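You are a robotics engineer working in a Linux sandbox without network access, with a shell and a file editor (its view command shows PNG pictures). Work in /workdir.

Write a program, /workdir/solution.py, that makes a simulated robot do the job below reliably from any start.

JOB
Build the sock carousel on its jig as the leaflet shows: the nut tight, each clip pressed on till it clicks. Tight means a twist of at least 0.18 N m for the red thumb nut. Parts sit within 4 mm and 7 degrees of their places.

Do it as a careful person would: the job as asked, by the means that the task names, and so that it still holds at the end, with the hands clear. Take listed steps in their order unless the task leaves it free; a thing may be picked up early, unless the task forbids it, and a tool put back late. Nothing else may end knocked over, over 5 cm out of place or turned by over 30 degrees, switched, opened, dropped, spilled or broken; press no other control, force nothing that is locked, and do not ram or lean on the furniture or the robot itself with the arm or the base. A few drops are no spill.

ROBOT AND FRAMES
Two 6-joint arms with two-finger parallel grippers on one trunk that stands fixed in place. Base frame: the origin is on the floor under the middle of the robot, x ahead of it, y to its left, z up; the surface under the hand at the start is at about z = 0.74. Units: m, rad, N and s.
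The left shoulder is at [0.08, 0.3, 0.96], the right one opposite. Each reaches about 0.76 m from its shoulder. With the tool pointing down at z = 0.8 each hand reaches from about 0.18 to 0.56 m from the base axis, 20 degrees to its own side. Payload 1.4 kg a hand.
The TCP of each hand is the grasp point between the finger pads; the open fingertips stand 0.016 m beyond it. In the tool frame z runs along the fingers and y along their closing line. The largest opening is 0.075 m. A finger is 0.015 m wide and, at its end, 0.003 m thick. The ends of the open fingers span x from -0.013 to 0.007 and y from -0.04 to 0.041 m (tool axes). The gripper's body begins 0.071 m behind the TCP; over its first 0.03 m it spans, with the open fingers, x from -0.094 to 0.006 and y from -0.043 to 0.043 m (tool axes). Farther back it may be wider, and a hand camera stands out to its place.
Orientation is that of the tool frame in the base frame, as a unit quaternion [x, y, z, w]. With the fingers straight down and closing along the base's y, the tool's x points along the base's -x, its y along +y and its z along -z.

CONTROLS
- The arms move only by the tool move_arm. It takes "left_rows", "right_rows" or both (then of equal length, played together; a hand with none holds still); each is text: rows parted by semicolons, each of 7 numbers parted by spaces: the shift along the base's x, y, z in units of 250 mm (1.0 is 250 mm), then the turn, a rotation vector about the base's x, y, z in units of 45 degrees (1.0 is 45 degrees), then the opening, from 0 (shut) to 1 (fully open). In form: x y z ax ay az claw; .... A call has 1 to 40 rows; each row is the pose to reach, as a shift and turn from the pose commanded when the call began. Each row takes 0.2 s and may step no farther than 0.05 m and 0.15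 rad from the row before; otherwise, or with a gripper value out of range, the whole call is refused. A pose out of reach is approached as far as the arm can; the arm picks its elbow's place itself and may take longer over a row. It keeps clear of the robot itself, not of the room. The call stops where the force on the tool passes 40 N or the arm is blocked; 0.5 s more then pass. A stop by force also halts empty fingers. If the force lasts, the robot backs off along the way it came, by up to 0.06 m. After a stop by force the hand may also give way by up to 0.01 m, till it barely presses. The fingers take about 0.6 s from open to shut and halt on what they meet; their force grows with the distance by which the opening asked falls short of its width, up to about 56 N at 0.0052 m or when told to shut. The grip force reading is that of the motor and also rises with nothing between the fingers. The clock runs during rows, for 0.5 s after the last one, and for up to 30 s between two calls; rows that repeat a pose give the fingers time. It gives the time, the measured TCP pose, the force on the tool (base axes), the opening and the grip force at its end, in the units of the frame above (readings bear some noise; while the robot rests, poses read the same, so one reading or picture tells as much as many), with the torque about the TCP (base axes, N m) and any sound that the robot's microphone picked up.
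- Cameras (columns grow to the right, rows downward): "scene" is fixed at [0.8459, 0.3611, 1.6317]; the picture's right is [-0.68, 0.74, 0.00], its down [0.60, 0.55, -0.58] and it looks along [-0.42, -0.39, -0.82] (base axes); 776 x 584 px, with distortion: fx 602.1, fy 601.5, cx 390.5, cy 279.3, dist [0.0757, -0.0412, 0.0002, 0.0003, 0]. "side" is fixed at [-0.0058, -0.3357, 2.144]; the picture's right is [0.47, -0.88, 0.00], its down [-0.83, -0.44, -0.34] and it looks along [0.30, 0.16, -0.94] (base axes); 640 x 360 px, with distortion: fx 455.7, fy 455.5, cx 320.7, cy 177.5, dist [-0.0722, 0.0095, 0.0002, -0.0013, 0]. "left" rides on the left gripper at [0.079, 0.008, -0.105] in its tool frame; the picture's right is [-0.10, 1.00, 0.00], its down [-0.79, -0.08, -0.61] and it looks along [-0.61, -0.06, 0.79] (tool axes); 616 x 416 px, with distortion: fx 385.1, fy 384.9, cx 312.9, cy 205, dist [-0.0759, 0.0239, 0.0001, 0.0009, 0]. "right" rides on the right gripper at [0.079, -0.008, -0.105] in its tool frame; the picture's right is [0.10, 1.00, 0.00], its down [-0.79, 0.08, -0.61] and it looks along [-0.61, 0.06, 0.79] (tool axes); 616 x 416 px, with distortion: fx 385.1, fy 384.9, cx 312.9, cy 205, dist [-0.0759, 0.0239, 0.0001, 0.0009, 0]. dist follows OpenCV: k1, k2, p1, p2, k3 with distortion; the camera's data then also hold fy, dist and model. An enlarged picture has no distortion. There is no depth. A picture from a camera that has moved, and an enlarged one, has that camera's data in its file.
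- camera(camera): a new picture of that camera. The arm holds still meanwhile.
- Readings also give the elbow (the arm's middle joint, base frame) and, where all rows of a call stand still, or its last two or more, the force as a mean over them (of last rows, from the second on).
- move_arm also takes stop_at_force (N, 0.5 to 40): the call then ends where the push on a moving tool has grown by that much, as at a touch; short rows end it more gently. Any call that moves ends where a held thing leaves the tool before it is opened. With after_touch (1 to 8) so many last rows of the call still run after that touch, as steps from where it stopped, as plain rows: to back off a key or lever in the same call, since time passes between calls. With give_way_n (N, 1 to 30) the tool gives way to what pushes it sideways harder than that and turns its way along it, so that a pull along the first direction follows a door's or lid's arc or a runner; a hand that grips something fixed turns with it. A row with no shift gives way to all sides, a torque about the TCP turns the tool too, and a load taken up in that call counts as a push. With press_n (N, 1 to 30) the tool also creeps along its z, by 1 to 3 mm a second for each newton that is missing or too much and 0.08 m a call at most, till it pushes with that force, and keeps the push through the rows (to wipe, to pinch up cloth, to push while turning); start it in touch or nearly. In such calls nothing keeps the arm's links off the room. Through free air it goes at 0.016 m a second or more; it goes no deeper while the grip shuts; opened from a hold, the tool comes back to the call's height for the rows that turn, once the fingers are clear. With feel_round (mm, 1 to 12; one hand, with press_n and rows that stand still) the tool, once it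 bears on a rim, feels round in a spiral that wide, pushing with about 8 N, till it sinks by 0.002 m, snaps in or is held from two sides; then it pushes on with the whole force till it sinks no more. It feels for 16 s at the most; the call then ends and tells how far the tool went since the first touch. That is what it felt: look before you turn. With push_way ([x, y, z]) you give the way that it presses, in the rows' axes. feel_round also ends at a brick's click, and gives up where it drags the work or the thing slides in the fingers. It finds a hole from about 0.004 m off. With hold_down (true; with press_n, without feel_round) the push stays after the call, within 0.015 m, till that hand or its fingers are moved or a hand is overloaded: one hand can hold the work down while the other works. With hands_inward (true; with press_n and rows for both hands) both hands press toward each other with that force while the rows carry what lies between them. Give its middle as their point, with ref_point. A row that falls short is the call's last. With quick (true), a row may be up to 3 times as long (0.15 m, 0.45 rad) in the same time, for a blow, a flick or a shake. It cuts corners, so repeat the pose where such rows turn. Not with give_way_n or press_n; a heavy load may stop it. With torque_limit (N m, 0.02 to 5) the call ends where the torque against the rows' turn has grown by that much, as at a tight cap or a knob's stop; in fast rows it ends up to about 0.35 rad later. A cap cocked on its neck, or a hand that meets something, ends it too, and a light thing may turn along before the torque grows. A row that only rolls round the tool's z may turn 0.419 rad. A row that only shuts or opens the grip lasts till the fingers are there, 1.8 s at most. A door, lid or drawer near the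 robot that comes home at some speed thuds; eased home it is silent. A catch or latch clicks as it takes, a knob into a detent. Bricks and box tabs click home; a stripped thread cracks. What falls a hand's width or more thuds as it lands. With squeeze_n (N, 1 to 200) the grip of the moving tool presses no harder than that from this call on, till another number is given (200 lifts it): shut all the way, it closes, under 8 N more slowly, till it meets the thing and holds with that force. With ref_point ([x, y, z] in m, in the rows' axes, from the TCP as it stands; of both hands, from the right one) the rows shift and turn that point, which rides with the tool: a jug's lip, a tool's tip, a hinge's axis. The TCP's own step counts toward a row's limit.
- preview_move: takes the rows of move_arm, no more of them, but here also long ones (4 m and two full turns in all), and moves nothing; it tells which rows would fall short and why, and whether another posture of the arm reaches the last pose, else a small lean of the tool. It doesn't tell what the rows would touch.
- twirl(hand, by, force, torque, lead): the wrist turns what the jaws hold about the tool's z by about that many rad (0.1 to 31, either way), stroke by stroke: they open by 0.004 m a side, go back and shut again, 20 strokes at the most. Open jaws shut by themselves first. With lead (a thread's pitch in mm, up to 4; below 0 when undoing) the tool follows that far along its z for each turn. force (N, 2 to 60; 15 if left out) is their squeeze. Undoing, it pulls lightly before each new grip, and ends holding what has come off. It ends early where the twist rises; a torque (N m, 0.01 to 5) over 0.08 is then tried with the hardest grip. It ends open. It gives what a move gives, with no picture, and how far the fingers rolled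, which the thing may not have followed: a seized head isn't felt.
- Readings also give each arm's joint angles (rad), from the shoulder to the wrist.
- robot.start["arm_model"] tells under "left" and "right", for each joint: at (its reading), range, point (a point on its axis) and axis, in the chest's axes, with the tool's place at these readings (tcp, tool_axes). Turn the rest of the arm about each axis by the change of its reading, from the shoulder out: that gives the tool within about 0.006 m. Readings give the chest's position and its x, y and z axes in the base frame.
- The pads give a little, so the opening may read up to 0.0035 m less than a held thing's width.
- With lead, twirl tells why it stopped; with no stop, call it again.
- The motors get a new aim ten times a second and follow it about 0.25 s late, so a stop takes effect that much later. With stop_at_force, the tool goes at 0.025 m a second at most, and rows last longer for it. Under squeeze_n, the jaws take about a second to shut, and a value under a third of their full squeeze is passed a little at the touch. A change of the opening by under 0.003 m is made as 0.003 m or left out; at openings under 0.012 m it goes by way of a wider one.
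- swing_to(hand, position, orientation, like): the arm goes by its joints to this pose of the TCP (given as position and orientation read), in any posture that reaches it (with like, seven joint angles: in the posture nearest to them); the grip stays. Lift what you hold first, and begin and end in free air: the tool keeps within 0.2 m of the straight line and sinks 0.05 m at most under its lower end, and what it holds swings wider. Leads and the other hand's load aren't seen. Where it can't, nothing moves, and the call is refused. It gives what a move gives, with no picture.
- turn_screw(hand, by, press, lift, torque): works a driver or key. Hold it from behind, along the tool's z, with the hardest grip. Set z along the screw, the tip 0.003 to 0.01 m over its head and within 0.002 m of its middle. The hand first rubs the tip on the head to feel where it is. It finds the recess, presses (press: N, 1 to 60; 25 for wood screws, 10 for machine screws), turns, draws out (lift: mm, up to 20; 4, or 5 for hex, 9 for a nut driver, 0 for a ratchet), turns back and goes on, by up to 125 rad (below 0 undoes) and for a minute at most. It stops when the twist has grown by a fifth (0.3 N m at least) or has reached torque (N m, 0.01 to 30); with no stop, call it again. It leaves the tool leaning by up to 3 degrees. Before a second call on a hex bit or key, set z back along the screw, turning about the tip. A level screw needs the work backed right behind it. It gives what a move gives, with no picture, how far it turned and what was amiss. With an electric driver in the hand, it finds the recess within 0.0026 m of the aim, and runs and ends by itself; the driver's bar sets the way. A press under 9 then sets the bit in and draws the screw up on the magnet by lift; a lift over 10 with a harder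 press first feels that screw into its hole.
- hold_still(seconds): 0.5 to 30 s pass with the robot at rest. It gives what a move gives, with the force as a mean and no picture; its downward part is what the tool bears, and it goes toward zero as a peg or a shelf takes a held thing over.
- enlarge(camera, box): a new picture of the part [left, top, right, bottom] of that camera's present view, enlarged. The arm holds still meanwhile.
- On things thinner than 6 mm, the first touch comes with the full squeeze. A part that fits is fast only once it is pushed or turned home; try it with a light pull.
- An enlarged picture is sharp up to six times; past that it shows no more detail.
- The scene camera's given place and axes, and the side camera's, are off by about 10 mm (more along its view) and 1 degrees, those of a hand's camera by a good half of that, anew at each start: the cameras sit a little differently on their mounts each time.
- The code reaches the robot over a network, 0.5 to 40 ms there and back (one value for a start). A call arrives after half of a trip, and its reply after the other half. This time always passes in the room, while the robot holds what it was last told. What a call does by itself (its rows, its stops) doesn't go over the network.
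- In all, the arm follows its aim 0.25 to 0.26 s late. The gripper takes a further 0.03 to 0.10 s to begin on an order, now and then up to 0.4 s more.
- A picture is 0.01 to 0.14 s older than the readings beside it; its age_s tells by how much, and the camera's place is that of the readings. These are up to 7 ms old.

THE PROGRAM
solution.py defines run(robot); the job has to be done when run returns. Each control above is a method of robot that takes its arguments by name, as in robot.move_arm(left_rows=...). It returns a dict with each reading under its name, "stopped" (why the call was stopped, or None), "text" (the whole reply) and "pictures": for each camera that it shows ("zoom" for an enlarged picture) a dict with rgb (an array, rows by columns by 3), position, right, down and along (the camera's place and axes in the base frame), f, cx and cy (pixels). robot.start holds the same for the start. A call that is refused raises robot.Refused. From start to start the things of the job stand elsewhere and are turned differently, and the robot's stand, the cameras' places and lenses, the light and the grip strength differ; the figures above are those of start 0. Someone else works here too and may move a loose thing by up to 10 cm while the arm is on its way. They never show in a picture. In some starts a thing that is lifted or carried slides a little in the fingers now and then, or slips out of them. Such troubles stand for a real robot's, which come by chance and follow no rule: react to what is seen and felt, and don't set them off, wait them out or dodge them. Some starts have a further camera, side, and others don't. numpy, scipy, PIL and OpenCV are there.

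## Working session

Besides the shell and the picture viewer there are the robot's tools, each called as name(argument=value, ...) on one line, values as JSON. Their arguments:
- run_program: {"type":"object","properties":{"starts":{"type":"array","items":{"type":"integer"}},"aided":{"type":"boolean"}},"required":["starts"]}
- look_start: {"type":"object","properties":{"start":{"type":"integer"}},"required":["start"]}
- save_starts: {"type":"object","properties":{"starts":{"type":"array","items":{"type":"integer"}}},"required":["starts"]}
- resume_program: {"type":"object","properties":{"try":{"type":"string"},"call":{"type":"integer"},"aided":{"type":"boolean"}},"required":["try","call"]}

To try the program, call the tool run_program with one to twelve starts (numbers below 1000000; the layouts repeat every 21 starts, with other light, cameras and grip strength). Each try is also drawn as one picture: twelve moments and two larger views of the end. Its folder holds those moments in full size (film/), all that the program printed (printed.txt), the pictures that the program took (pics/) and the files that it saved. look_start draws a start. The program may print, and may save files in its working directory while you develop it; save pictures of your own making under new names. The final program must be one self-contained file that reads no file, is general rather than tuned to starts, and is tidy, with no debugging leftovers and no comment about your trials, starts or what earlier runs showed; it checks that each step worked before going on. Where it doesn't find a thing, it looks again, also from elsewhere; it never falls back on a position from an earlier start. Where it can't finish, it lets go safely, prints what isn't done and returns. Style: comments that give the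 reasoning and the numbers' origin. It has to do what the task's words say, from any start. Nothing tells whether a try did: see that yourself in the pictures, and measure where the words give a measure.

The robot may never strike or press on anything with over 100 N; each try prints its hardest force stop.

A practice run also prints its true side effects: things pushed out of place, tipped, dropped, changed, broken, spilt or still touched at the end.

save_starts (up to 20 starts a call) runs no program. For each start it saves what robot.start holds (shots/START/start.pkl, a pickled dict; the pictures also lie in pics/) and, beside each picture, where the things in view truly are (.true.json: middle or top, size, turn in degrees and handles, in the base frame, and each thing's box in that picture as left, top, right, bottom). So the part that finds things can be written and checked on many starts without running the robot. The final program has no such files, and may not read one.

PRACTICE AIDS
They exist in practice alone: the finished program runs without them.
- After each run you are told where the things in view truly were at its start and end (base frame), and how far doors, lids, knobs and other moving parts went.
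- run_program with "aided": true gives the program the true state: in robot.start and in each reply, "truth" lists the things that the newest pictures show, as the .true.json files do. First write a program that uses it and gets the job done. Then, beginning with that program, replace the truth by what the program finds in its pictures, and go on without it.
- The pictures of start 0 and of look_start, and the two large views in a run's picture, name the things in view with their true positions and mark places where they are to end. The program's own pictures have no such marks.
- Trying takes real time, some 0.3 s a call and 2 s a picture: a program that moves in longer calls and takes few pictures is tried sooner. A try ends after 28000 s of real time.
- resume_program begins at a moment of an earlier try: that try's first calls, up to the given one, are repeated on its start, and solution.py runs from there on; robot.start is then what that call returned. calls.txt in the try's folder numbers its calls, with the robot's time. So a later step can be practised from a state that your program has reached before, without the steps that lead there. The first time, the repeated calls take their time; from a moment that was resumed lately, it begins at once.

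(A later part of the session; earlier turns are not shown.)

```bash
cd /workdir && wc -l src/*.py && cat src/80_plan.py
```

```text
    95 src/10_base.py
    71 src/20_shape.py
   227 src/30_view.py
   219 src/40_arm.py
   153 src/45_things.py
    78 src/50_find.py
    81 src/55_room.py
   149 src/60_hand.py
   256 src/70_cell.py
   366 src/75_parts.py
   303 src/80_plan.py
   375 src/85_handle.py
   453 src/90_build.py
  2826 total


# ---------------------------------------------------------------- choosing grasps

# The middle of a pad's contact, and the corners of a fingertip, in the tool's frame.
PAD = np.array([0.5, 0, 10]) * MM
TIP = np.array([(6.2, 0, 15.5), (-4.5, 0, 15.5), (-17.9, 0, 2.4)]) * MM
HOVER = 40 * MM
# The turn that the nut gets in the grasp that has brought it.
FIRST_STROKE = 40 * DEG


def lowest_tip(tool, opening):
    return apply(tool, TIP)[:, 2].min() - abs(tool[2, 1]) * (opening / 2 + 3 * MM)


def grips_on(kind, place, rough):
    """Where a part at rest can be taken: a point, a closing line and the width there (in the
    part's frame), the height that the fingertips stay above, a cost, and by how many degrees
    the closing line may be swivelled and tilted off that line. Rough grips are good enough to
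    carry a part, but not to fit it."""
    floor = apply(place, kind.shape.corners)[:, 2].min()
    level = [axis for axis in (X, Y, Z) if abs((place[:3, :3] @ axis)[2]) < 0.5]
    round_about = [rot(Z * a) @ X for a in np.arange(0, 180, 15) * DEG]
    # A tilt has to leave the upper fingertip 2.5 mm under the part's top when the lower one is on the floor.
    swivel, tilt = (45, 24) if rough else (0, 0)
    if kind.round:
        point, width, under, tilt = (8.5, 25.5, 4, tilt / 2) if kind is DISC else (11, 28, 3 if rough else 5, tilt * 2 / 3)
        return [(point * MM * Z, axis, width * MM, floor + under * MM, 0, 0, tilt) for axis in round_about]
    if kind is ARM:
        # Near the hole, the push on the pin has little lever to turn the arm in the fingers.
        spots = [(x, abs(x - 53) / 120) for x in (0, 22, 37, 66, 85, 110)] if rough else [(x, (x - 22) / 60) for x in (22, 29, 37, 66, 80)]
        return ([(np.array([x, 0, 5.5]) * MM, axis, (13.8 if axis is Y else 11) * MM, floor, cost, swivel, tilt / 2)
                 for x, cost in spots for axis in level if axis is not X]
                + [(np.array([INNER_PEG, 0, 16]) * MM, axis, 5 * MM, floor + ARM_TOP * MM, 0.6, 0, 0) for axis in round_about if rough])
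    if kind.stands(place):
        shares, tilt = ((0.5, 0), (0.62, 0.3)), 0
    else:
        shares = ((0.5, 0), (0.72, 0.1), (0.3, 0.1), (0.11, 0.3)) if rough else ((0.72, 0), (0.6, 0.15), (0.45, 0.4), (0.25, 0.7))
    return [(share * kind.high[2] * Z, axis, 2 * kind.high[0] - 1.5 * MM, floor, cost, swivel, tilt)
            for share, cost in shares for axis in level if axis is not Z] + [(kind.middle, Z, kind.high[2], floor, 0.4, 0, 0)] * (rough and level[-1] is Z)


def grasps_of(kind, place, rough=False):
    """Grasps on a part, leaning about the closing line by any angle that may be of use. In the
    part's frame, tool is the hand's pose once the part is held, and before its pose as the fingers
    close; they differ where the fingers come askew and square the part between them."""
    place = kind.levelled(place)
    grasps, back = [], inv(place)
    for point, axis, width, floor, cost, most_swivel, most_tilt in grips_on(kind, place, rough):
        centre = apply(place, point)
        for way in (1, -1):
            line = way * place[:3, :3] @ axis
            upright, along = aimed(-Z + (Z @ line) * line, np.cross(line, -Z)), unit(np.cross(line, Z))
            for swivel, tilt in grid_of(*(np.unique(np.linspace(-most, most, 7)) * DEG for most in (most_swivel, most_tilt))):
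                askew = pose(centre) @ turn(Z, swivel) @ turn(along, tilt) @ pose(-centre)
                # Coming askew, a 15 mm wide finger has to pass a corner of the part.
                span = (width + 15 * MM * abs(np.sin(swivel))) / np.cos(swivel) + 9 * MM * abs(np.sin(tilt))
                up = askew[:3, :3] @ Z
                for lean in np.arange(-48, 49, 6) * DEG:
                    axes = rot(line * lean) @ upright
                    tool = pose(centre - axes @ PAD, axes)
                    before = askew @ tool
                    tool[2, 3] += max(floor + 1.5 * MM - lowest_tip(tool, 0), 0)
                    before[:3, 3] += up / up[2] * max(floor + 1.5 * MM - lowest_tip(before, (span + 8 * MM) * bool(tilt)), 0)
                    tool = back @ tool
                    # With the camera on the far side from an arm's hole, the fingers hide the pin.
                    blind = kind is ARM and tool[0, 0] > 0 and not rough
                    # The camera looks 35 degrees off the fingers; with more lean that way it sees the part edge on.
                    grazing = ramp(-lean, 20 * DEG, 48 * DEG)
                    grasps.append(SimpleNamespace(kind=kind, tool=tool, before=back @ before, width=width, span=span, lean=lean,
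                                                  swivel=swivel, tilt=tilt, squared=back @ askew @ place,
                                                  cost=cost + 0.3 * lean ** 2 + 0.6 * (blind + grazing) + 1.2 * swivel ** 2 + 8 * tilt ** 2))
    return grasps


def with_margin(balls):
    """The farther a point is from the fingertips, the less exactly its place is known."""
    return balls + np.outer(0.5 * MM + 0.05 * np.maximum(15 * MM - balls[:, 2], 0), [0, 0, 0, 1])


def backed(tool, distance):
    return tool @ shift(z=-distance)


def cheapest(plans, good=1.0):
    """The first of the plans that is good enough, or else the cheapest; None if there is none."""
    best = None
    for plan in filter(None, plans):
        best = plan if best is None or plan.cost < best.cost else best
        if best.cost < good:
            break
    return best


class Planner(Finder):
    """Chooses a hand and a grasp that serve both to take a part and to put it in its place."""

    def effort(self, hand, tools):
        """How awkward poses are for an arm; the more so near one that has failed before."""
        cost = strain(self.calibration.rough_joints(hand.name, tools))
        for tool in (tool for other, tool in self.shunned if other is hand):
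            near = np.linalg.norm(tools[..., :3, 3] - tool[:3, 3], axis=-1) < 15 * MM
            cost = cost + 1.0 * near * ((tools[..., :3, :3] * tool[:3, :3]).sum(axis=(-2, -1)) > 1 + 2 * np.cos(20 * DEG))
        return cost

    def rooms_for(self, hand, tools, balls, solids):
        """The clearance of a hand and its arm in each pose, also from the arm itself; -1 where it can't reach."""
        postures = self.calibration.rough_joints(hand.name, tools)
        rooms, some = np.full(tools.shape[:-2], -1.0), np.isfinite(strain(postures))
        balls, postures = carried(tools[some], balls), postures[some]
        rooms[some] = np.min([clearance(balls, solids), clearance(arm_balls(hand.name, postures), solids) - 12 * MM,
                              own_room(hand.name, postures, balls)], axis=0)
        return rooms

    def room_for(self, hand, tools, balls, solids):
        return self.rooms_for(hand, np.array(tools), balls, solids).min()

    def opening_for(self, hand, tool, width, solids):
        """The widest useful opening with which the fingers pass the neighbours on their way in
        or out, and the cost of the squeeze. None if there is no room."""
        way = [backed(tool, d * HOVER) for d in (0, 0.2, 0.5, 1)]
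        for spare, cost in ((8, 0), (6, 0.1), (4, 0.4), (2.5, 1.0)):
            opening = width + 2 * spare * MM
            balls = with_margin(hand_balls(hand.name, opening))
            if self.room_for(hand, way, balls, solids) > 0:
                # What merely is under the fingertips doesn't count as near.
                near = clearance(carried(shift(z=3 * MM) @ tool, balls), solids)
                return opening, cost + 0.6 * float(1 - ramp(near, 0, 3 * MM))
        return None, np.inf

    def way_out(self, hand, tool, grasp, solids):
        """A shift that takes a gripped part clear: straight up, or else back along the fingers."""
        balls = np.vstack([with_margin(hand_balls(hand.name, grasp.width)), carried(inv(grasp.tool), grasp.kind.balls)])
        away = unit((tool[:3, 3] - self.jig[:3, 3]) * [1, 1, 0])
        for way in (Z, -tool[:3, 2], unit(Z + away), unit(Z + X), unit(0.5 * Z + away), unit(0.5 * Z + X)):
            if self.room_for(hand, [pose(way * d * HOVER) @ tool for d in (0.3, 0.6, 1)], balls, solids) > -0.5 * MM:
                return way * HOVER
        return None

    def take_effort(self, hand, places, grasps):
        tools = np.asarray(places)[..., None, :, :] @ np.array([g.before for g in grasps])
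        return self.effort(hand, tools) + self.effort(hand, backed(tools, HOVER)) + [g.cost for g in grasps]

    def rough_grasps(self, part):
        """The best few of the many rough grasps on a part for which a hand has room."""
        grasps, solids, chosen = grasps_of(part.kind, part.place, True), self.obstacles([part]), []
        # The part needs room to swing round, too; the first solids are the table and the robot.
        swung = part.place @ np.array([grasp.squared for grasp in grasps]) @ pose(part.kind.middle)
        balls = carried(pose(-part.kind.middle), part.kind.balls[::4])
        room = min(clearance(carried(part.place, part.kind.balls), solids[1:]), 0) - 2 * MM
        swings = clearance(carried(swung, balls), solids[1:]) > room
        for hand in self.hands.values():
            costs, found = np.where(swings, self.take_effort(hand, part.place, grasps), np.inf), []
            order = np.argsort(costs)[:np.isfinite(costs).sum()]
            shut, wide = (with_margin(hand_balls(hand.name, opening))[::3] for opening in (0, WIDEST))
            for some in np.array_split(order, len(order) // 200 + 1) if len(order) else []:
                tools = part.place @ np.array([grasps[i].before for i in some])
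                shares = np.array([(grasps[i].span + 5 * MM) / WIDEST for i in some])[:, None, None]
                free = clearance(carried(tools, shut + shares * (wide - shut)), solids, MM) > 0
                found += [grasps[i] for i, tool in zip(some[free], tools[free]) if self.opening_for(hand, tool, grasps[i].span, solids)[0]]
                if len(found) > 60:
                    break
            chosen += found
        return chosen

    def put_effort(self, hand, goals, grasps):
        tools = np.asarray(goals)[:, None] @ np.array([g.tool for g in grasps])
        costs = self.effort(hand, tools) + self.effort(hand, shift(z=HOVER) @ tools)
        if grasps[0].kind is NUT and goals[0][2, 3] > JIG_TOP:
            # With more lean the camera doesn't see the stud under the nut, or the fingers don't hold it level.
            costs += [0 if -25 * DEG < g.lean < 7 * DEG else np.inf for g in grasps]
            costs += self.effort(hand, (np.asarray(goals) @ turn(Z, -FIRST_STROKE))[:, None] @ np.array([g.tool for g in grasps]))
        return costs

    def plan(self, part, place, goals, prices=0.0, then=None, limit=5.0, grasps=None):
        """The cheapest way to take a part from a place to one of the goals, or None.

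        prices are the goals' own costs. then(goal) gives the cost of what is to follow, where
        the price was only a first guess at it."""
        solids, grasps = self.obstacles([part]), grasps or grasps_of(part.kind, place)
        prices, options = np.broadcast_to(prices, len(goals)), []
        for hand in self.hands.values():
            first = self.take_effort(hand, place, grasps)
            some = np.flatnonzero(first < limit)
            if len(some):
                costs = first[some] + self.put_effort(hand, goals, [grasps[i] for i in some]) + prices[:, None]
                options += [(costs[j, i], hand, some[i], j) for j, i in np.argwhere(costs < limit)]
        options.sort(key=lambda option: option[0])
        takes, sequels, best, tried = {}, {}, None, 0
        for cost, hand, i, j in options:
            if cost >= limit - 0.1 or tried > (60 if best else 600):
                break
            grasp = grasps[i]
            if (hand, i) not in takes:
                opening, extra = self.opening_for(hand, place @ grasp.before, grasp.span, solids)
                out = self.way_out(hand, place @ grasp.before, grasp, solids) if opening else None
                takes[hand, i] = opening, out, np.inf if out is None else extra + 0.3 * (1 - out[2] / HOVER)
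            opening, out, extra = takes[hand, i]
            cost += extra
            if cost + sequels.get(j, 0) >= limit:
                continue
            tried += 1
            if self.room_for(hand, [shift(z=d * HOVER) @ goals[j] @ grasp.tool for d in (0, 0.4, 1)],
                             with_margin(hand_balls(hand.name, grasp.width)), solids) < 0:
                continue
            release, extra = self.opening_for(hand, goals[j] @ grasp.tool, grasp.width, solids)
            cost += extra / 2
            if then and cost < limit and j not in sequels:
                sequels[j] = max(then(goals[j]) - prices[j], 0)
            cost += sequels.get(j, 0)
            if cost < limit:
                limit = cost
                best = SimpleNamespace(cost=cost, hand=hand, part=part, place=place, grasp=grasp, opening=opening, out=out,
                                       goal=goals[j], release=release, final=then is None)
        return best

    def plan_via(self, part, stops, goals, rough=False):
        """A plan to set a part down at one of the stops, from which it can be taken to a goal."""
        first = self.rough_grasps(part) if rough else grasps_of(part.kind, part.place)
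        if not len(stops) or not len(goals) or not first:
            return None
        grasps = grasps_of(part.kind, stops[0])
        prices = np.min([self.take_effort(hand, stops, grasps) + self.put_effort(hand, goals, grasps).min(axis=0)
                         for hand in self.hands.values()], axis=(0, 2))

        def then(stop):
            sequel = self.plan(part, stop, goals)
            return sequel.cost if sequel else np.inf

        return self.plan(part, part.place, stops, prices, then, 8.0, first)

    def open_spots(self, solids):
        """Spots on the bare table, within easy reach and well clear of the solids."""
        spots = grid_of(np.arange(0.26, 0.56, 0.04), np.arange(-0.56, 0.57, 0.04), [TABLE + 10 * MM])
        room = clearance(np.c_[spots, 0 * spots[:, 0]][:, None], solids, 0.1)
        return spots[(room > 0.035) & [self.on_table(s, 0.07) for s in spots]]

    def table_stops(self, part, rest=None):
        """Places on the table where a part can be laid."""
        kind, solids = part.kind, self.obstacles([part])[1:]
        rest = kind.nearest_rest(part.place) if rest is None else rest
        spots = self.random.permutation(self.open_spots(solids))[:40]
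        stops = np.array([on_table(x, y, yaw) @ rest for x, y, _ in spots for yaw in np.arange(0, 360, 30) * DEG]).reshape(-1, 4, 4)
        return stops[clearance(carried(stops, kind.balls), solids) > 0.022]

    def rim_stops(self, part):
        """Free places on the jig's rim, between the arms, where a clip can be stood up."""
        stops = np.array([self.jig @ turn(Z, (k + 0.5) * SLOT_TURN + aside * DEG) @ shift(r * MM) @ turn(Z, yaw * DEG)
                          for k in range(5) for r, aside in ((112, -10), (112, 10), (88, 0)) for yaw in range(0, 360, 15)])
        others = [s for other in self.parts if other is not part for s in other.solids()]
        return stops[clearance(carried(stops, part.kind.balls), others) > 12 * MM]

    def shoves(self, part):
        """The pushes, of up to 50 mm, that have a free way and bring a part nearer to the open table:
        for each its direction (three numbers), its length and what it gains."""
        solids, lengths = self.obstacles([part])[1:], np.arange(0, 51, 10) * MM
        spots = self.open_spots(solids)
        for way in (rot(Z * a * DEG) @ X for a in range(0, 360, 20)):
            room = clearance(carried(np.array([pose(way * length) @ part.place for length in lengths]), part.kind.balls), solids)
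            length = lengths[np.argmin(np.r_[room > min(room[0], 8 * MM) - 1 * MM, False]) - 1]
            before, after = (np.linalg.norm(spots - part.middle - way * d, axis=1).min(initial=1.0) for d in (0, length))
            if length > 15 * MM and (before - after > 0.3 * length or after < 0.03):
                yield *way, length, before - after

    def shove_path(self, part, way, length, angles, share, berth):
        """The poses of a push, from above its start to above its end. It meets the part at a share of
        the way from its middle to its end. The fingertips come down a berth away from it; with no
        berth they come down on it, and drag it."""
        kind, points = part.kind, apply(part.place, part.kind.balls[:, :3])
        spot = apply(part.place, kind.middle + share * kind.length * (kind.high - kind.middle))
        if berth:
            spots = spot - np.outer(np.arange(0, 130, 2) * MM, way)
            beside = (np.abs(apply(inv(part.place), spots) - kind.middle) > kind.high - kind.middle).any(axis=1)
            spot, floor = spots[beside.argmax()] - berth * way, points[:, 2].min()
        else:
            floor = points[np.linalg.norm((points - spot)[:, :2], axis=1) < 10 * MM, 2].max(initial=spot[2])
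        tool = turn(Z, angles[0]) @ turn(Y, angles[1]) @ turn(Z, angles[2]) @ pose(rotation=DOWN) @ pose(-TIP[:2].mean(axis=0))
        start = pose((*spot[:2], floor + 3 * MM - lowest_tip(tool, 0))) @ tool
        middle, end = (pose(way * s * (max(berth - 5 * MM, 0) + length)) @ start for s in (0.5, 1))
        return [backed(start, HOVER), backed(start, 12 * MM), start, middle, end, backed(end, HOVER)]

    def plan_shove(self, part, hand, shoves, berths, shares=(-0.8, 0, 0.8)):
        """A plan to push or drag a part with the shut fingertips, which reach where a grasp has no room.
        Such places are narrow, so the best of some random tries are varied till they fit. berths gives
        the least and the most berth; shares the first, the best and the last place along the part."""
        solids, balls, drag = self.obstacles([part]), with_margin(hand_balls(hand.name, 0)), not any(berths)
        # A try: which push, the share of its length, three angles of the tool, the place along the part, the berth.
        low, high = np.array([(0, len(shoves) - 0.01), (0.5, 1), (-4, 4), (0, 70 * DEG), (-4, 4), shares[::2], berths]).T
        tries = self.random.uniform(low, high, (3000, 7))
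        for spread in (0.08, 0.05, 0.03, 0.02, 0.01, 0.005, 0.003):
            pushes, some = shoves[tries[:, 0].astype(int)], balls[::4] if spread > 0.01 else balls
            paths = np.array([self.shove_path(part, push[:3], push[3] * t[1], t[2:5], *t[5:]) for push, t in zip(pushes, tries)])
            rooms = np.minimum(self.rooms_for(hand, paths, some, solids).min(axis=1), clearance(carried(paths[:, :3], some), part.solids()).min(axis=1))
            # Fingers that lean over the part press it down rather than along, and a push near its end only turns it.
            overhang = 1.0 if drag else 2 * np.maximum(-(paths[:, 0, :3, 2] * pushes[:, :3]).sum(axis=1), 0)
            costs = (np.minimum(self.effort(hand, paths).max(axis=1), 9) + overhang + np.abs(tries[:, 5] - shares[1])
                     - pushes[:, 4] * tries[:, 1] / 0.03 + np.maximum(2 * MM - rooms, 0) / MM)
            best = np.argsort(costs)[:25]
            k, shifts = best[0], pushes[:, :3] * pushes[:, 3:4] * tries[:, 1:2]
            varied = tries[best] + spread * (high - low) * self.random.normal(size=(16, 25, 7))
            tries = np.vstack([tries[best], *np.clip(varied, low, high)])
        return SimpleNamespace(cost=costs[k], hand=hand, path=paths[k], drag=drag, shift=shifts[k]) if rooms[k] > 0 else None
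```

```bash
cd /workdir && cat src/85_handle.py
```

```text
# ---------------------------------------------------------------- taking and putting

def lift(height):
    return np.r_[0, 0, height, 0, 0, 0]


def likeliest(doubt, levels, misses, play):
    """Where to try a hole on its pin next, and at what height it will touch. doubt is the covariance
    of the aim; levels and misses are the heights and places at which it has landed so far."""
    spots = grid_of(*[np.arange(-6, 6.1, 0.25) * MM] * 2)
    # The height at which it touches settles what the picture left open along its line of sight.
    gain = doubt[:2, 2] / (doubt[2, 2] + (0.6 * MM) ** 2) * bool(levels)
    level = np.percentile(levels, 75) if levels else 0.0
    off = spots - gain * level
    belief = (1 + np.einsum("ij,jk,ik->i", off, np.linalg.inv(doubt[:2, :2] - np.outer(gain, doubt[:2, 2])), off) / 4) ** -3
    for age, miss in enumerate(misses[::-1]):
        # Each tap may move the pin, so older misses count for less.
        belief *= 1 - 0.8 * 0.94 ** age * np.exp(-((spots - miss) ** 2).sum(axis=1) / (2 * play ** 2))
    return spots[cv2.GaussianBlur(belief.reshape(49, 49), (0, 0), 1.25 * play / (0.25 * MM)).argmax()], level


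class Handler(Planner):

    def go(self, hand, tool):
        self.travel(hand, hand.joints_for(tool), 12 * MM)

    def pin_down(self, hand, part):
        """Finds a part's place exactly, and which way round it lies, in an enlarged picture.
        Tells whether it is there."""
        kind = part.kind
        view = hand.zoom(apply(part.place, kind.shape.corners), 10 * MM)
        turns = [np.eye(4)]
        if kind is ARM:
            turns.append(turn(Z, np.pi))
        if kind in CLIPS:
            turns.append(turn(Z, np.pi / 2))
            if not kind.stands(part.place):
                turns += [turn(X if abs(part.place[2, 0]) > 0.7 else Y, np.pi) @ t for t in turns]
        guesses = [part.place @ pose(kind.middle) @ t @ pose(-kind.middle) for t in turns]
        if not kind.stands(part.place) and self.uneven(part.middle):
            guesses = [place for guess in guesses for place in self.propped(view, kind, guess)]
        elif not kind.stands(part.place) and kind in CLIPS:
            guesses = [on_table(*part.middle[:2], heading(guess[:3, 2])) @ kind.nearest_rest(guess) for guess in guesses]
        fits = [self.fit_part(view, kind, guess, self.resting_spread(kind, guess, 2), view.reaches(part.middle, (2, 1.5, 1, 0.7)), [part], True)
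                for guess in guesses]
        part.place, score = max(fits, key=lambda fit: fit[1])
        if len(guesses) > len(turns) or kind.stands(part.place):
            part.place = self.grounded(view, kind, part.place)
        shown, colour = self.colour_share(view, kind, part.place)
        self.trace("pin", view, [(kind.shape, part.place)], np.reshape([f[1] * 100 for f in fits], (len(turns), -1)).max(axis=1).round(), shown, float(colour), part.middle / MM, (part.place[:3, :3] @ kind.length)[2] / DEG)
        return score > 0.3 or kind is not DISC and score > 0.12 and colour > 0.6

    def inspect(self, view, part):
        """Looks for a part in a hand's newest picture. Tells whether it is there; if not, it is struck off."""
        self.observe(view)
        if part in self.parts and self.pin_down(self.hands[view.camera], part):
            part.sharp = np.inf
        elif part in self.parts:
            self.parts.remove(part)
        return part in self.parts

    def visit(self, part):
        """Finds a part anew, from the best place to see it."""
        part.sharp = np.inf if part.kind.stands(part.place) else 0.0
        return self.inspect(self.close_up(apply(part.place, part.kind.body)), part)

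    def take(self, plan):
        """Looks at the part from close by, and takes it as planned. Tells whether it lay as
        expected; if not, the list of parts has been brought up to date."""
        hand, part, grasp = plan.hand, plan.part, plan.grasp
        self.last_seen = part.middle
        hover = backed(plan.place @ grasp.before, HOVER)
        # Where the rim or the shelf will hide the part from the taking hand, it is looked at beforehand.
        ahead = self.outlook(hand, hand.joints_for(hover), plan.opening)
        hidden = self.in_sight(ahead, apply(part.place, part.kind.body)).mean() < (0.25 if part.kind is ARM else 0.45)
        if hidden and not self.visit(part):
            return False
        self.attempt = hand, plan.place @ grasp.before
        self.reopen(hand, plan.opening)
        self.go(hand, hover)
        if not hidden and not self.inspect(hand.look(), part):
            return False
        # The planned grasp serves as well on a part that is turned about its own axis of symmetry.
        turns = np.arange(0, 360, 3 if part.kind.round else 180 if part.kind in CLIPS else 360) * DEG
        part.place = min((part.place @ turn(Z, a) for a in turns), key=lambda place: norm(gap(plan.place, place)[3:]))
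        tool = part.place @ grasp.before
        change, solids = gap(plan.place @ grasp.before, tool), self.obstacles([part])
        floor = apply(part.place, part.kind.shape.corners)[:, 2].min()
        tool[2, 3] += max(floor + 1.5 * MM - lowest_tip(tool, plan.opening), 0)
        if (norm(change[:3]) > 15 * MM or norm(change[3:]) > 10 * DEG
                or self.room_for(hand, [backed(tool, d * HOVER) for d in (0, 0.3)], with_margin(hand.balls()), solids[1:]) < -1 * MM):
            return False
        hand.settle(backed(tool, 14 * MM), 3 * MM, tries=1)
        miss = hand.settle(tool, 1.5 * MM, 8 * MM, tries=2)
        if abs(grasp.tilt) > 10 * DEG:
            # The upper finger gets past the part only if the lower one stays on the floor as it closes.
            hand.slide(lift(-(plan.opening - grasp.width) / 2 * abs(tool[2, 1]) - 2.5 * MM))
        hand.open(0)
        self.trace("take", None, miss / MM, hand.width, hand.reply[hand.name + "_gripper_force"], hand.force)
        if not max(grasp.width - 5 * MM, 1 * MM) < hand.width < grasp.span + 2.5 * MM:
            hand.open(plan.opening)
            hand.slide(hand.step_to(backed(tool, HOVER)))
            part.sharp, self.fumbles = 0.0, self.fumbles + 1
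            raise Trouble("the fingers didn't close on the " + part.kind.name)
        self.fumbles = 0
        # The closing fingers square the part between them; only its place along them is open.
        off = inv(hand.tool) @ part.place @ grasp.before
        hand.held, hand.grip = part, shift(x=off[0, 3], z=off[2, 3]) @ turn(Y, rotvec(off)[1]) @ inv(grasp.tool)
        hand.slide(np.r_[plan.out, 0, 0, 0], 0.015)
        return True

    def begin_push(self, plans):
        """Brings the shut fingertips to the start of the cheapest of the planned pushes, and returns that."""
        plan = cheapest(plans, -0.5)
        if plan is None:
            raise Trouble("the fingertips have no room for a push")
        hand, (above, near, start, *_) = plan.hand, plan.path
        self.trace("shove", None, hand.name, plan.drag, plan.cost, start[:3, 3] / MM, plan.shift / MM, start[:3, 2])
        self.attempt = hand, start
        self.reopen(hand, 0.0)
        self.go(hand, above)
        hand.settle(near, 2 * MM, tries=2)
        hand.settle(start, 1.5 * MM, 8 * MM, tries=2)
        return plan

    def shove(self, part):
        """Pushes a part that no hand can take toward the open table."""
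        known = part.place
        # What was known of it may have been wrong.
        if not self.visit(part) or norm(apply(known, part.kind.middle) - part.middle) > 6 * MM:
            return
        shoves = np.array(list(self.shoves(part)))
        if not len(shoves) or part.kind.stands(part.place) or self.on_jig(part.middle):
            raise Trouble(f"no {part.kind.name} can be reached")
        plan = self.begin_push(self.plan_shove(part, hand, shoves, berths) for berths in ((8 * MM, 35 * MM), (0, 0)) for hand in self.hands.values())
        hand, start, end = plan.hand, plan.path[2], plan.path[4]
        hand.grip = np.eye(4)
        if plan.drag:
            # A push of a newton or two makes the part follow; a harder one slips off it.
            self.touch_down(hand, shift(z=-3 * MM) @ start, 2.5 * MM)
        hand.slide(hand.step_to(end @ inv(start) @ hand.tool), 8 * MM, stop_at_force=12)
        self.trace("shoved", None, gap(end, hand.tool)[:3] / MM, hand.force)
        hand.slide(hand.step_to(backed(hand.tool, HOVER)))
        part.place, self.last_seen, self.fumbles = pose(0.7 * plan.shift) @ part.place, part.middle, 0
        self.visit(part)

    def fit_held(self, hand, view):
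        """Finds how the part sits in the fingers: it may have slid along them or turned between them."""
        kind, own = hand.held.kind, inv(self.calibration.mount(hand.name))
        schedule = view.reaches(apply(hand.tool, PAD), (2, 1, 0.7))
        blockers = [(hand_shape(view.opening), own, 0.8 * MM), (HUB, inv(view.pose) @ self.jig, 1.5 * MM)]
        across = unit(np.cross(Y, apply(hand.grip, kind.middle) - inv(own)[:3, 3]))
        slides = np.array([np.r_[across * d, Y * a] for d in np.arange(-10, 10.1, 0.5) * MM for a in np.array([-3, 0, 3]) * DEG])
        ray = unit(apply(own @ hand.grip, kind.middle))

        def moved(grip, x):
            return pose(PAD) @ twist(x[:6]) @ pose(-PAD) @ grip

        def fit(grip):
            # Bevels make a part look some hundredths smaller or larger. A seventh unknown, along
            # the line of sight, takes that up, so that it isn't taken for a slide.
            x, _, (score,) = fit_edges([(view, kind.shape, lambda x: pose(ray * x[6]) @ own @ moved(grip, x), blockers)],
                                       [1.5 * MM, 0.7 * MM, 1.5 * MM, 1.5 * DEG, 2 * DEG, 1.5 * DEG, 4 * MM], schedule, 4.0)
            grip = moved(grip, x)
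            return score + (kind is ARM) * self.evidence(view, kind, view.pose @ own @ grip), grip

        score, grip = fit(hand.grip)
        first = score
        # A turn between the pads shows only in the perspective, so it takes a much better fit to believe in one.
        for angle in (0, 9, -9, 18, -18, 27, -27):
            if angle and score > 0.45:
                break
            turned = moved(hand.grip, np.r_[0, 0, 0, Y * angle * DEG])
            other = fit(moved(turned, search_edges([(view, kind.shape, lambda x: own @ moved(turned, x), blockers)], slides, MM)))
            if other[0] - (0.16 if angle else 0.04) > score:
                score, grip = other[0] - 0.15 * bool(angle), other[1]
        self.trace("held", view, [(kind.shape, view.pose @ own @ grip)], round(first, 2), round(score, 2), gap(hand.grip, grip) / ([MM] * 3 + [DEG] * 3), round(hand.width / MM, 1), self.evidence(view, kind, view.pose @ own @ grip))
        hand.grip = grip

    def ridden(self, motion, place):
        """A place on the hub once that has moved. Till the nut is tight, the arms only follow their pins."""
        moved = motion @ place
        return moved if self.tight else pose(moved[:3, 3], place[:3, :3])

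    def follow_hub(self, view, point, radius=46 * MM):
        """The hub has about 2 mm and 4 degrees of play each way in the jig, and every tap moves it. This
        finds it anew, from what lies within a radius of a point in a picture, and moves all that is fitted
        along. Returns its motion, the shift by which everything appears off from this posture, and
        whether enough was seen."""
        eye, centre = inv(view.pose), pose(self.hub[:3, 3])

        def motion(x):
            return centre @ shift(*x[3:5]) @ turn(Z, x[5]) @ inv(centre)

        targets = [(view, part.kind.shape, lambda x, place=part.place: eye @ pose(x[:3]) @ self.ridden(motion(x), place), self.blockers(view, [part]))
                   for part in self.parts if part.fitted and min(solid.distance(point) for solid in part.solids()) < radius]
        if radius and not self.fitted(NUT):
            targets.append((view, HUB, lambda x: eye @ pose(x[:3]) @ motion(x) @ self.hub, self.blockers(view)))
        rim = (view, RIM, lambda x: eye @ pose(x[:3]) @ self.jig, self.blockers(view))
        steps, out = np.arange(-4, 4.1, 0.5) * MM, (point - centre[:3, 3]) * [1, 1, 0]
        if self.tight and norm(out) > 40 * MM:
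            moves = grid_of(steps, np.arange(-10 * DEG, 10 * DEG, 0.5 * MM / norm(out))) @ [np.r_[unit(out), 0, 0, 0], np.eye(6)[5]]
        else:
            moves = grid_of(steps, steps, [0], [0], [0], np.arange(-4, 5, 2) * DEG * (not self.fitted(DISC)))
        # The calibration is good to about 1 mm over the jig, and to 0.5 mm in height.
        x, _, scores = fit_edges(targets + [rim], [1.2 * MM, 1.2 * MM, 0.5 * MM, 0.7 * MM, 0.7 * MM, 4 * DEG],
                                 [max(r, 4) for r in view.reaches(point, (1.5, 1.2))], 4.0, search_edges(targets or [rim], moves, 0.5 * MM))
        counts = np.array([len(Edges(view, shape, place(x), blockers)) for _, shape, place, blockers in targets or [rim]])
        seen = counts @ scores[:len(counts)] > 0.18 * counts.sum() + 5
        self.trace("target", view, [(shape, view.pose @ place(x)) for _, shape, place, _ in targets + [rim]], round(counts @ scores[:len(counts)] / max(counts.sum(), 1), 2), counts.sum(), x / ([MM] * 5 + [DEG]), gap(self.jig, self.hub)[[0, 1, 5]] / [MM, MM, DEG])
        x = x * seen
        # What would take the hub beyond its play is put down to the picture.
        off = (self.hub - self.jig)[:2, 3] + x[3:5]
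        excess = unit(off) * max(norm(off) - 2 * MM, 0)
        x += np.r_[excess, 0, -excess, 0]
        self.hub = motion(x) @ self.hub
        for part in self.parts:
            part.place = self.ridden(motion(x), part.place) if part.fitted else part.place
        return motion(x), x[:3], seen

    def aim(self, plan, entry, height):
        """Brings the held part's hole to a height over its pin, whose top is entry above the part's
        goal. Returns the goal as seen from there, and the covariance of what the picture leaves open."""
        hand = plan.hand
        for _ in range(3):
            hand.settle(shift(z=entry + height + 9 * MM) @ plan.goal @ inv(hand.grip), 3 * MM, 0.01, 1)
            hand.slide(hand.step_to(shift(z=entry + height) @ plan.goal @ inv(hand.grip)), 5 * MM)
            top = plan.goal[:3, 3] + entry * Z
            view = hand.zoom(np.array([top, apply(hand.tool, PAD)]), (35 if self.fitted(DISC) else 25) * MM)
            self.fit_held(hand, view)
            motion, error, seen = self.follow_hub(view, top)
            plan.goal = self.ridden(motion, plan.goal)
            # A part that has turned in the fingers, or a pin that has moved far, is looked at again.
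            if norm(apply(motion, top) - top) < 5 * MM and norm(gap(plan.goal, hand.tool @ hand.grip)[3:5]) < 5 * DEG:
                ray = unit(top - view.pose[:3, 3])
                return pose(error) @ plan.goal, ((0.7 if seen else 1.7) * MM) ** 2 * np.eye(3) + (2.5 * MM) ** 2 * np.outer(ray, ray)
        raise Trouble(f"the {plan.part.kind.name} can't be lined up")

    def tap_on(self, hand, goal, doubt, entry, travel, misses):
        """Taps the part on the pin till it sinks. Each move ends about 1 mm off at random, and a part
        that is pressed on the pin's top sticks there; so it is lifted between taps, and each tap
        goes where the hole is likeliest after the misses so far. travel is how far it sinks freely.
        Returns how far the command then lies below the hand, or None if it didn't go on."""
        top, enough = shift(z=entry) @ goal, travel - min(4.5 * MM, 0.45 * travel)
        here, idle = gap(top, hand.tool @ hand.grip), hand.force[2]
        # bound is where the command so far would bring the part in free air.
        bound, upright, depth, levels = here[:3].copy(), -here[3:], 5.5 * MM, []
        for _ in range(6):
            spot, level = likeliest(doubt, levels, misses, 0.6 * MM)
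            over = np.r_[np.r_[spot, level + 5 * MM] - bound, upright]
            step = over + lift(-5 * MM - depth)
            hand.play([over * [0, 0, 1, 0, 0, 0] if levels else over / 2, over, step, step])
            bound, upright = bound + step[:3], 0 * upright
            landed, push = gap(top, hand.tool @ hand.grip), hand.force[2] - idle
            self.trace("tap", None, spot / MM, landed[:2] / MM, landed[2] / MM, push)
            height = landed[2]
            if height < level - 0.8 * MM or push < 1.5:
                # Follow it down for as long as it goes.
                while height > level - travel + 1.5 * MM:
                    more = np.clip((height - level + travel) / 2 + 2 * MM, 4 * MM, 6 * MM)
                    hand.slide(lift(-more), rest=1)
                    bound[2] -= more
                    before, height = height, gap(top, hand.tool @ hand.grip)[2]
                    self.trace("more", None, gap(top, hand.tool @ hand.grip)[:2] / MM, height / MM, hand.force[2] - idle)
                    if before - height < 0.4 * more:
                        break
                if height < level - enough:
                    return height - bound[2]
            levels.append(height)
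            misses.append(landed[:2])
            bound[:2] += 0.8 * (landed[:2] - bound[:2])
            # The arm gives about 1 mm for each newton, and a tap is to push with about 4 N.
            depth = np.clip(depth + 0.3 * (4 - push) * MM, 4 * MM, 8 * MM)
        hand.slide(lift(max(*levels, 0) + 15 * MM - bound[2]))
        return None

    def seat(self, plan, entry, travel, height=7 * MM):
        """Puts the held part's hole over its pin. Returns how far the command then lies below the hand."""
        hand, misses = plan.hand, []
        self.go(hand, shift(z=entry + height + 9 * MM) @ plan.goal @ inv(hand.grip))
        for attempt in range(5):
            goal, doubt = self.aim(plan, entry, height + 4 * MM * (attempt % 3))
            lag = self.tap_on(hand, goal, doubt, entry, travel, misses)
            if lag is not None:
                return lag
        raise Trouble(f"the {plan.part.kind.name} doesn't go on")

    def touch_down(self, hand, goal, lag):
        """Lowers the held part on its goal till the hand stays behind its command by lag or more. Returns by how much."""
        bound = height = gap(goal, hand.tool @ hand.grip)[2]
        while height - bound < lag and bound > -15 * MM:
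            more = max(height, 0) + 1 * MM + lag - (height - bound)
            hand.slide(lift(-more), 4 * MM, rest=1)
            bound, height = bound - more, gap(goal, hand.tool @ hand.grip)[2]
        return height - bound

    def set_down(self, plan):
        """Puts the held part down on a level top, with a light touch."""
        hand = plan.hand
        for _ in range(2):
            self.go(hand, shift(z=20 * MM) @ plan.goal @ inv(hand.grip))
            self.fit_held(hand, hand.zoom(apply(hand.tool @ hand.grip, plan.part.kind.shape.corners), 8 * MM))
            if norm(gap(plan.goal, hand.tool @ hand.grip)[3:]) < 6 * DEG:
                break
        hand.settle(shift(z=5 * MM) @ plan.goal @ inv(hand.grip), 2 * MM, 0.01, 2)
        lag = self.touch_down(hand, plan.goal, 2.5 * MM)
        self.trace("set", None, gap(plan.goal, hand.tool @ hand.grip) / ([MM] * 3 + [DEG] * 3), lag / MM, hand.force)
        self.let_go(plan, lag)

    def let_go(self, plan, lag):
        """Opens the fingers and draws back. lag is how far the command lies below the hand."""
        hand, part = plan.hand, plan.part
        if lag > 4 * MM:
            hand.slide(lift(lag - 3 * MM), 0.015)
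        part.place, part.sharp, hand.held = plan.goal, np.inf, None
        self.last_laid, self.last_seen = part, part.middle
        hand.open(plan.release)
        hand.settle(backed(hand.tool, HOVER), 5 * MM, 0.015, 2)

    def lay_aside(self, hand):
        """Puts the held part down wherever the present grip allows."""
        part, solids = hand.held, self.obstacles()
        grasp = SimpleNamespace(kind=part.kind, tool=inv(hand.grip), lean=0.0)
        stops = [self.table_stops(part, rest) for rest in part.kind.rests]
        if part.kind in CLIPS:
            stops += [self.rim_stops(part)] + [self.table_stops(part, rest @ turn(Z, np.pi)) for rest in part.kind.rests + [np.eye(4)]]
        stops = np.vstack(stops)
        costs = self.put_effort(hand, stops, [grasp])[:, 0]
        for stop in stops[np.argsort(costs)[:np.isfinite(costs).sum()][:300]]:
            # A part that has turned in the fingers may not get quite down before they do.
            rise = max(TABLE + 1.5 * MM - lowest_tip(stop @ grasp.tool, hand.width + 10 * MM), 0)
            tool = shift(z=rise) @ stop @ grasp.tool
            release = rise < 6 * MM and self.opening_for(hand, tool, hand.width, solids)[0]
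            if release and self.room_for(hand, [tool, shift(z=20 * MM) @ tool], with_margin(hand_balls(hand.name, hand.width)), solids) > 0:
                return self.set_down(SimpleNamespace(hand=hand, part=part, goal=stop, release=release))
        raise Trouble("there is no place for the " + part.kind.name)

    def lower_here(self, hand):
        """The last way to be rid of a part: over the nearest open spot, and down till it touches something."""
        solids, balls = self.obstacles(), carried(hand.tool, hand.balls())
        height = hand.tool[2, 3] + TABLE + 0.03 - (balls[:, 2] - balls[:, 3]).min()
        tools = np.array([pose((x, y, height), hand.tool[:3, :3]) for x, y, _ in self.open_spots(solids[1:])]).reshape(-1, 4, 4)
        tools = tools[self.rooms_for(hand, tools, hand.balls(), solids) > 0.015]
        with contextlib.suppress(Trouble):
            self.go(hand, min(tools, key=lambda tool: norm(gap(hand.tool, tool)), default=hand.tool))
        lowest = apply(hand.tool @ hand.grip, hand.held.kind.shape.corners)[:, 2].min()
        with contextlib.suppress(Trouble):
            hand.slide(lift(TABLE - 5 * MM - lowest), 0.02, stop_at_force=6)

    def track_down(self, hand):
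        """Finds a part that has left the fingers: straight under them, or else near by."""
        part, hand.held = hand.held, None
        place = part.kind.levelled(hand.tool @ hand.grip)
        corners = apply(place, part.kind.shape.corners)
        part.place = shift(z=self.support(corners).max() - corners[:, 2].min()) @ place
        self.last_seen, known = part.middle, sum(other.kind is part.kind for other in self.parts)
        hand.open(max(hand.width, 20 * MM) + 10 * MM)
        with contextlib.suppress(Trouble):
            hand.slide(hand.step_to(backed(hand.tool, HOVER)))
        if not self.visit(part):
            self.search(part.kind, 0.25, known)

    def recover(self):
        """Empties the hands after a step has gone wrong."""
        for hand in self.hands.values():
            for _ in range(2):
                if hand.held is not None and hand.width > 1 * MM:
                    with contextlib.suppress(Trouble):
                        self.lay_aside(hand)
            if hand.held is not None and hand.width > 1 * MM:
                self.lower_here(hand)
            if hand.held is not None:
                self.track_down(hand)
```

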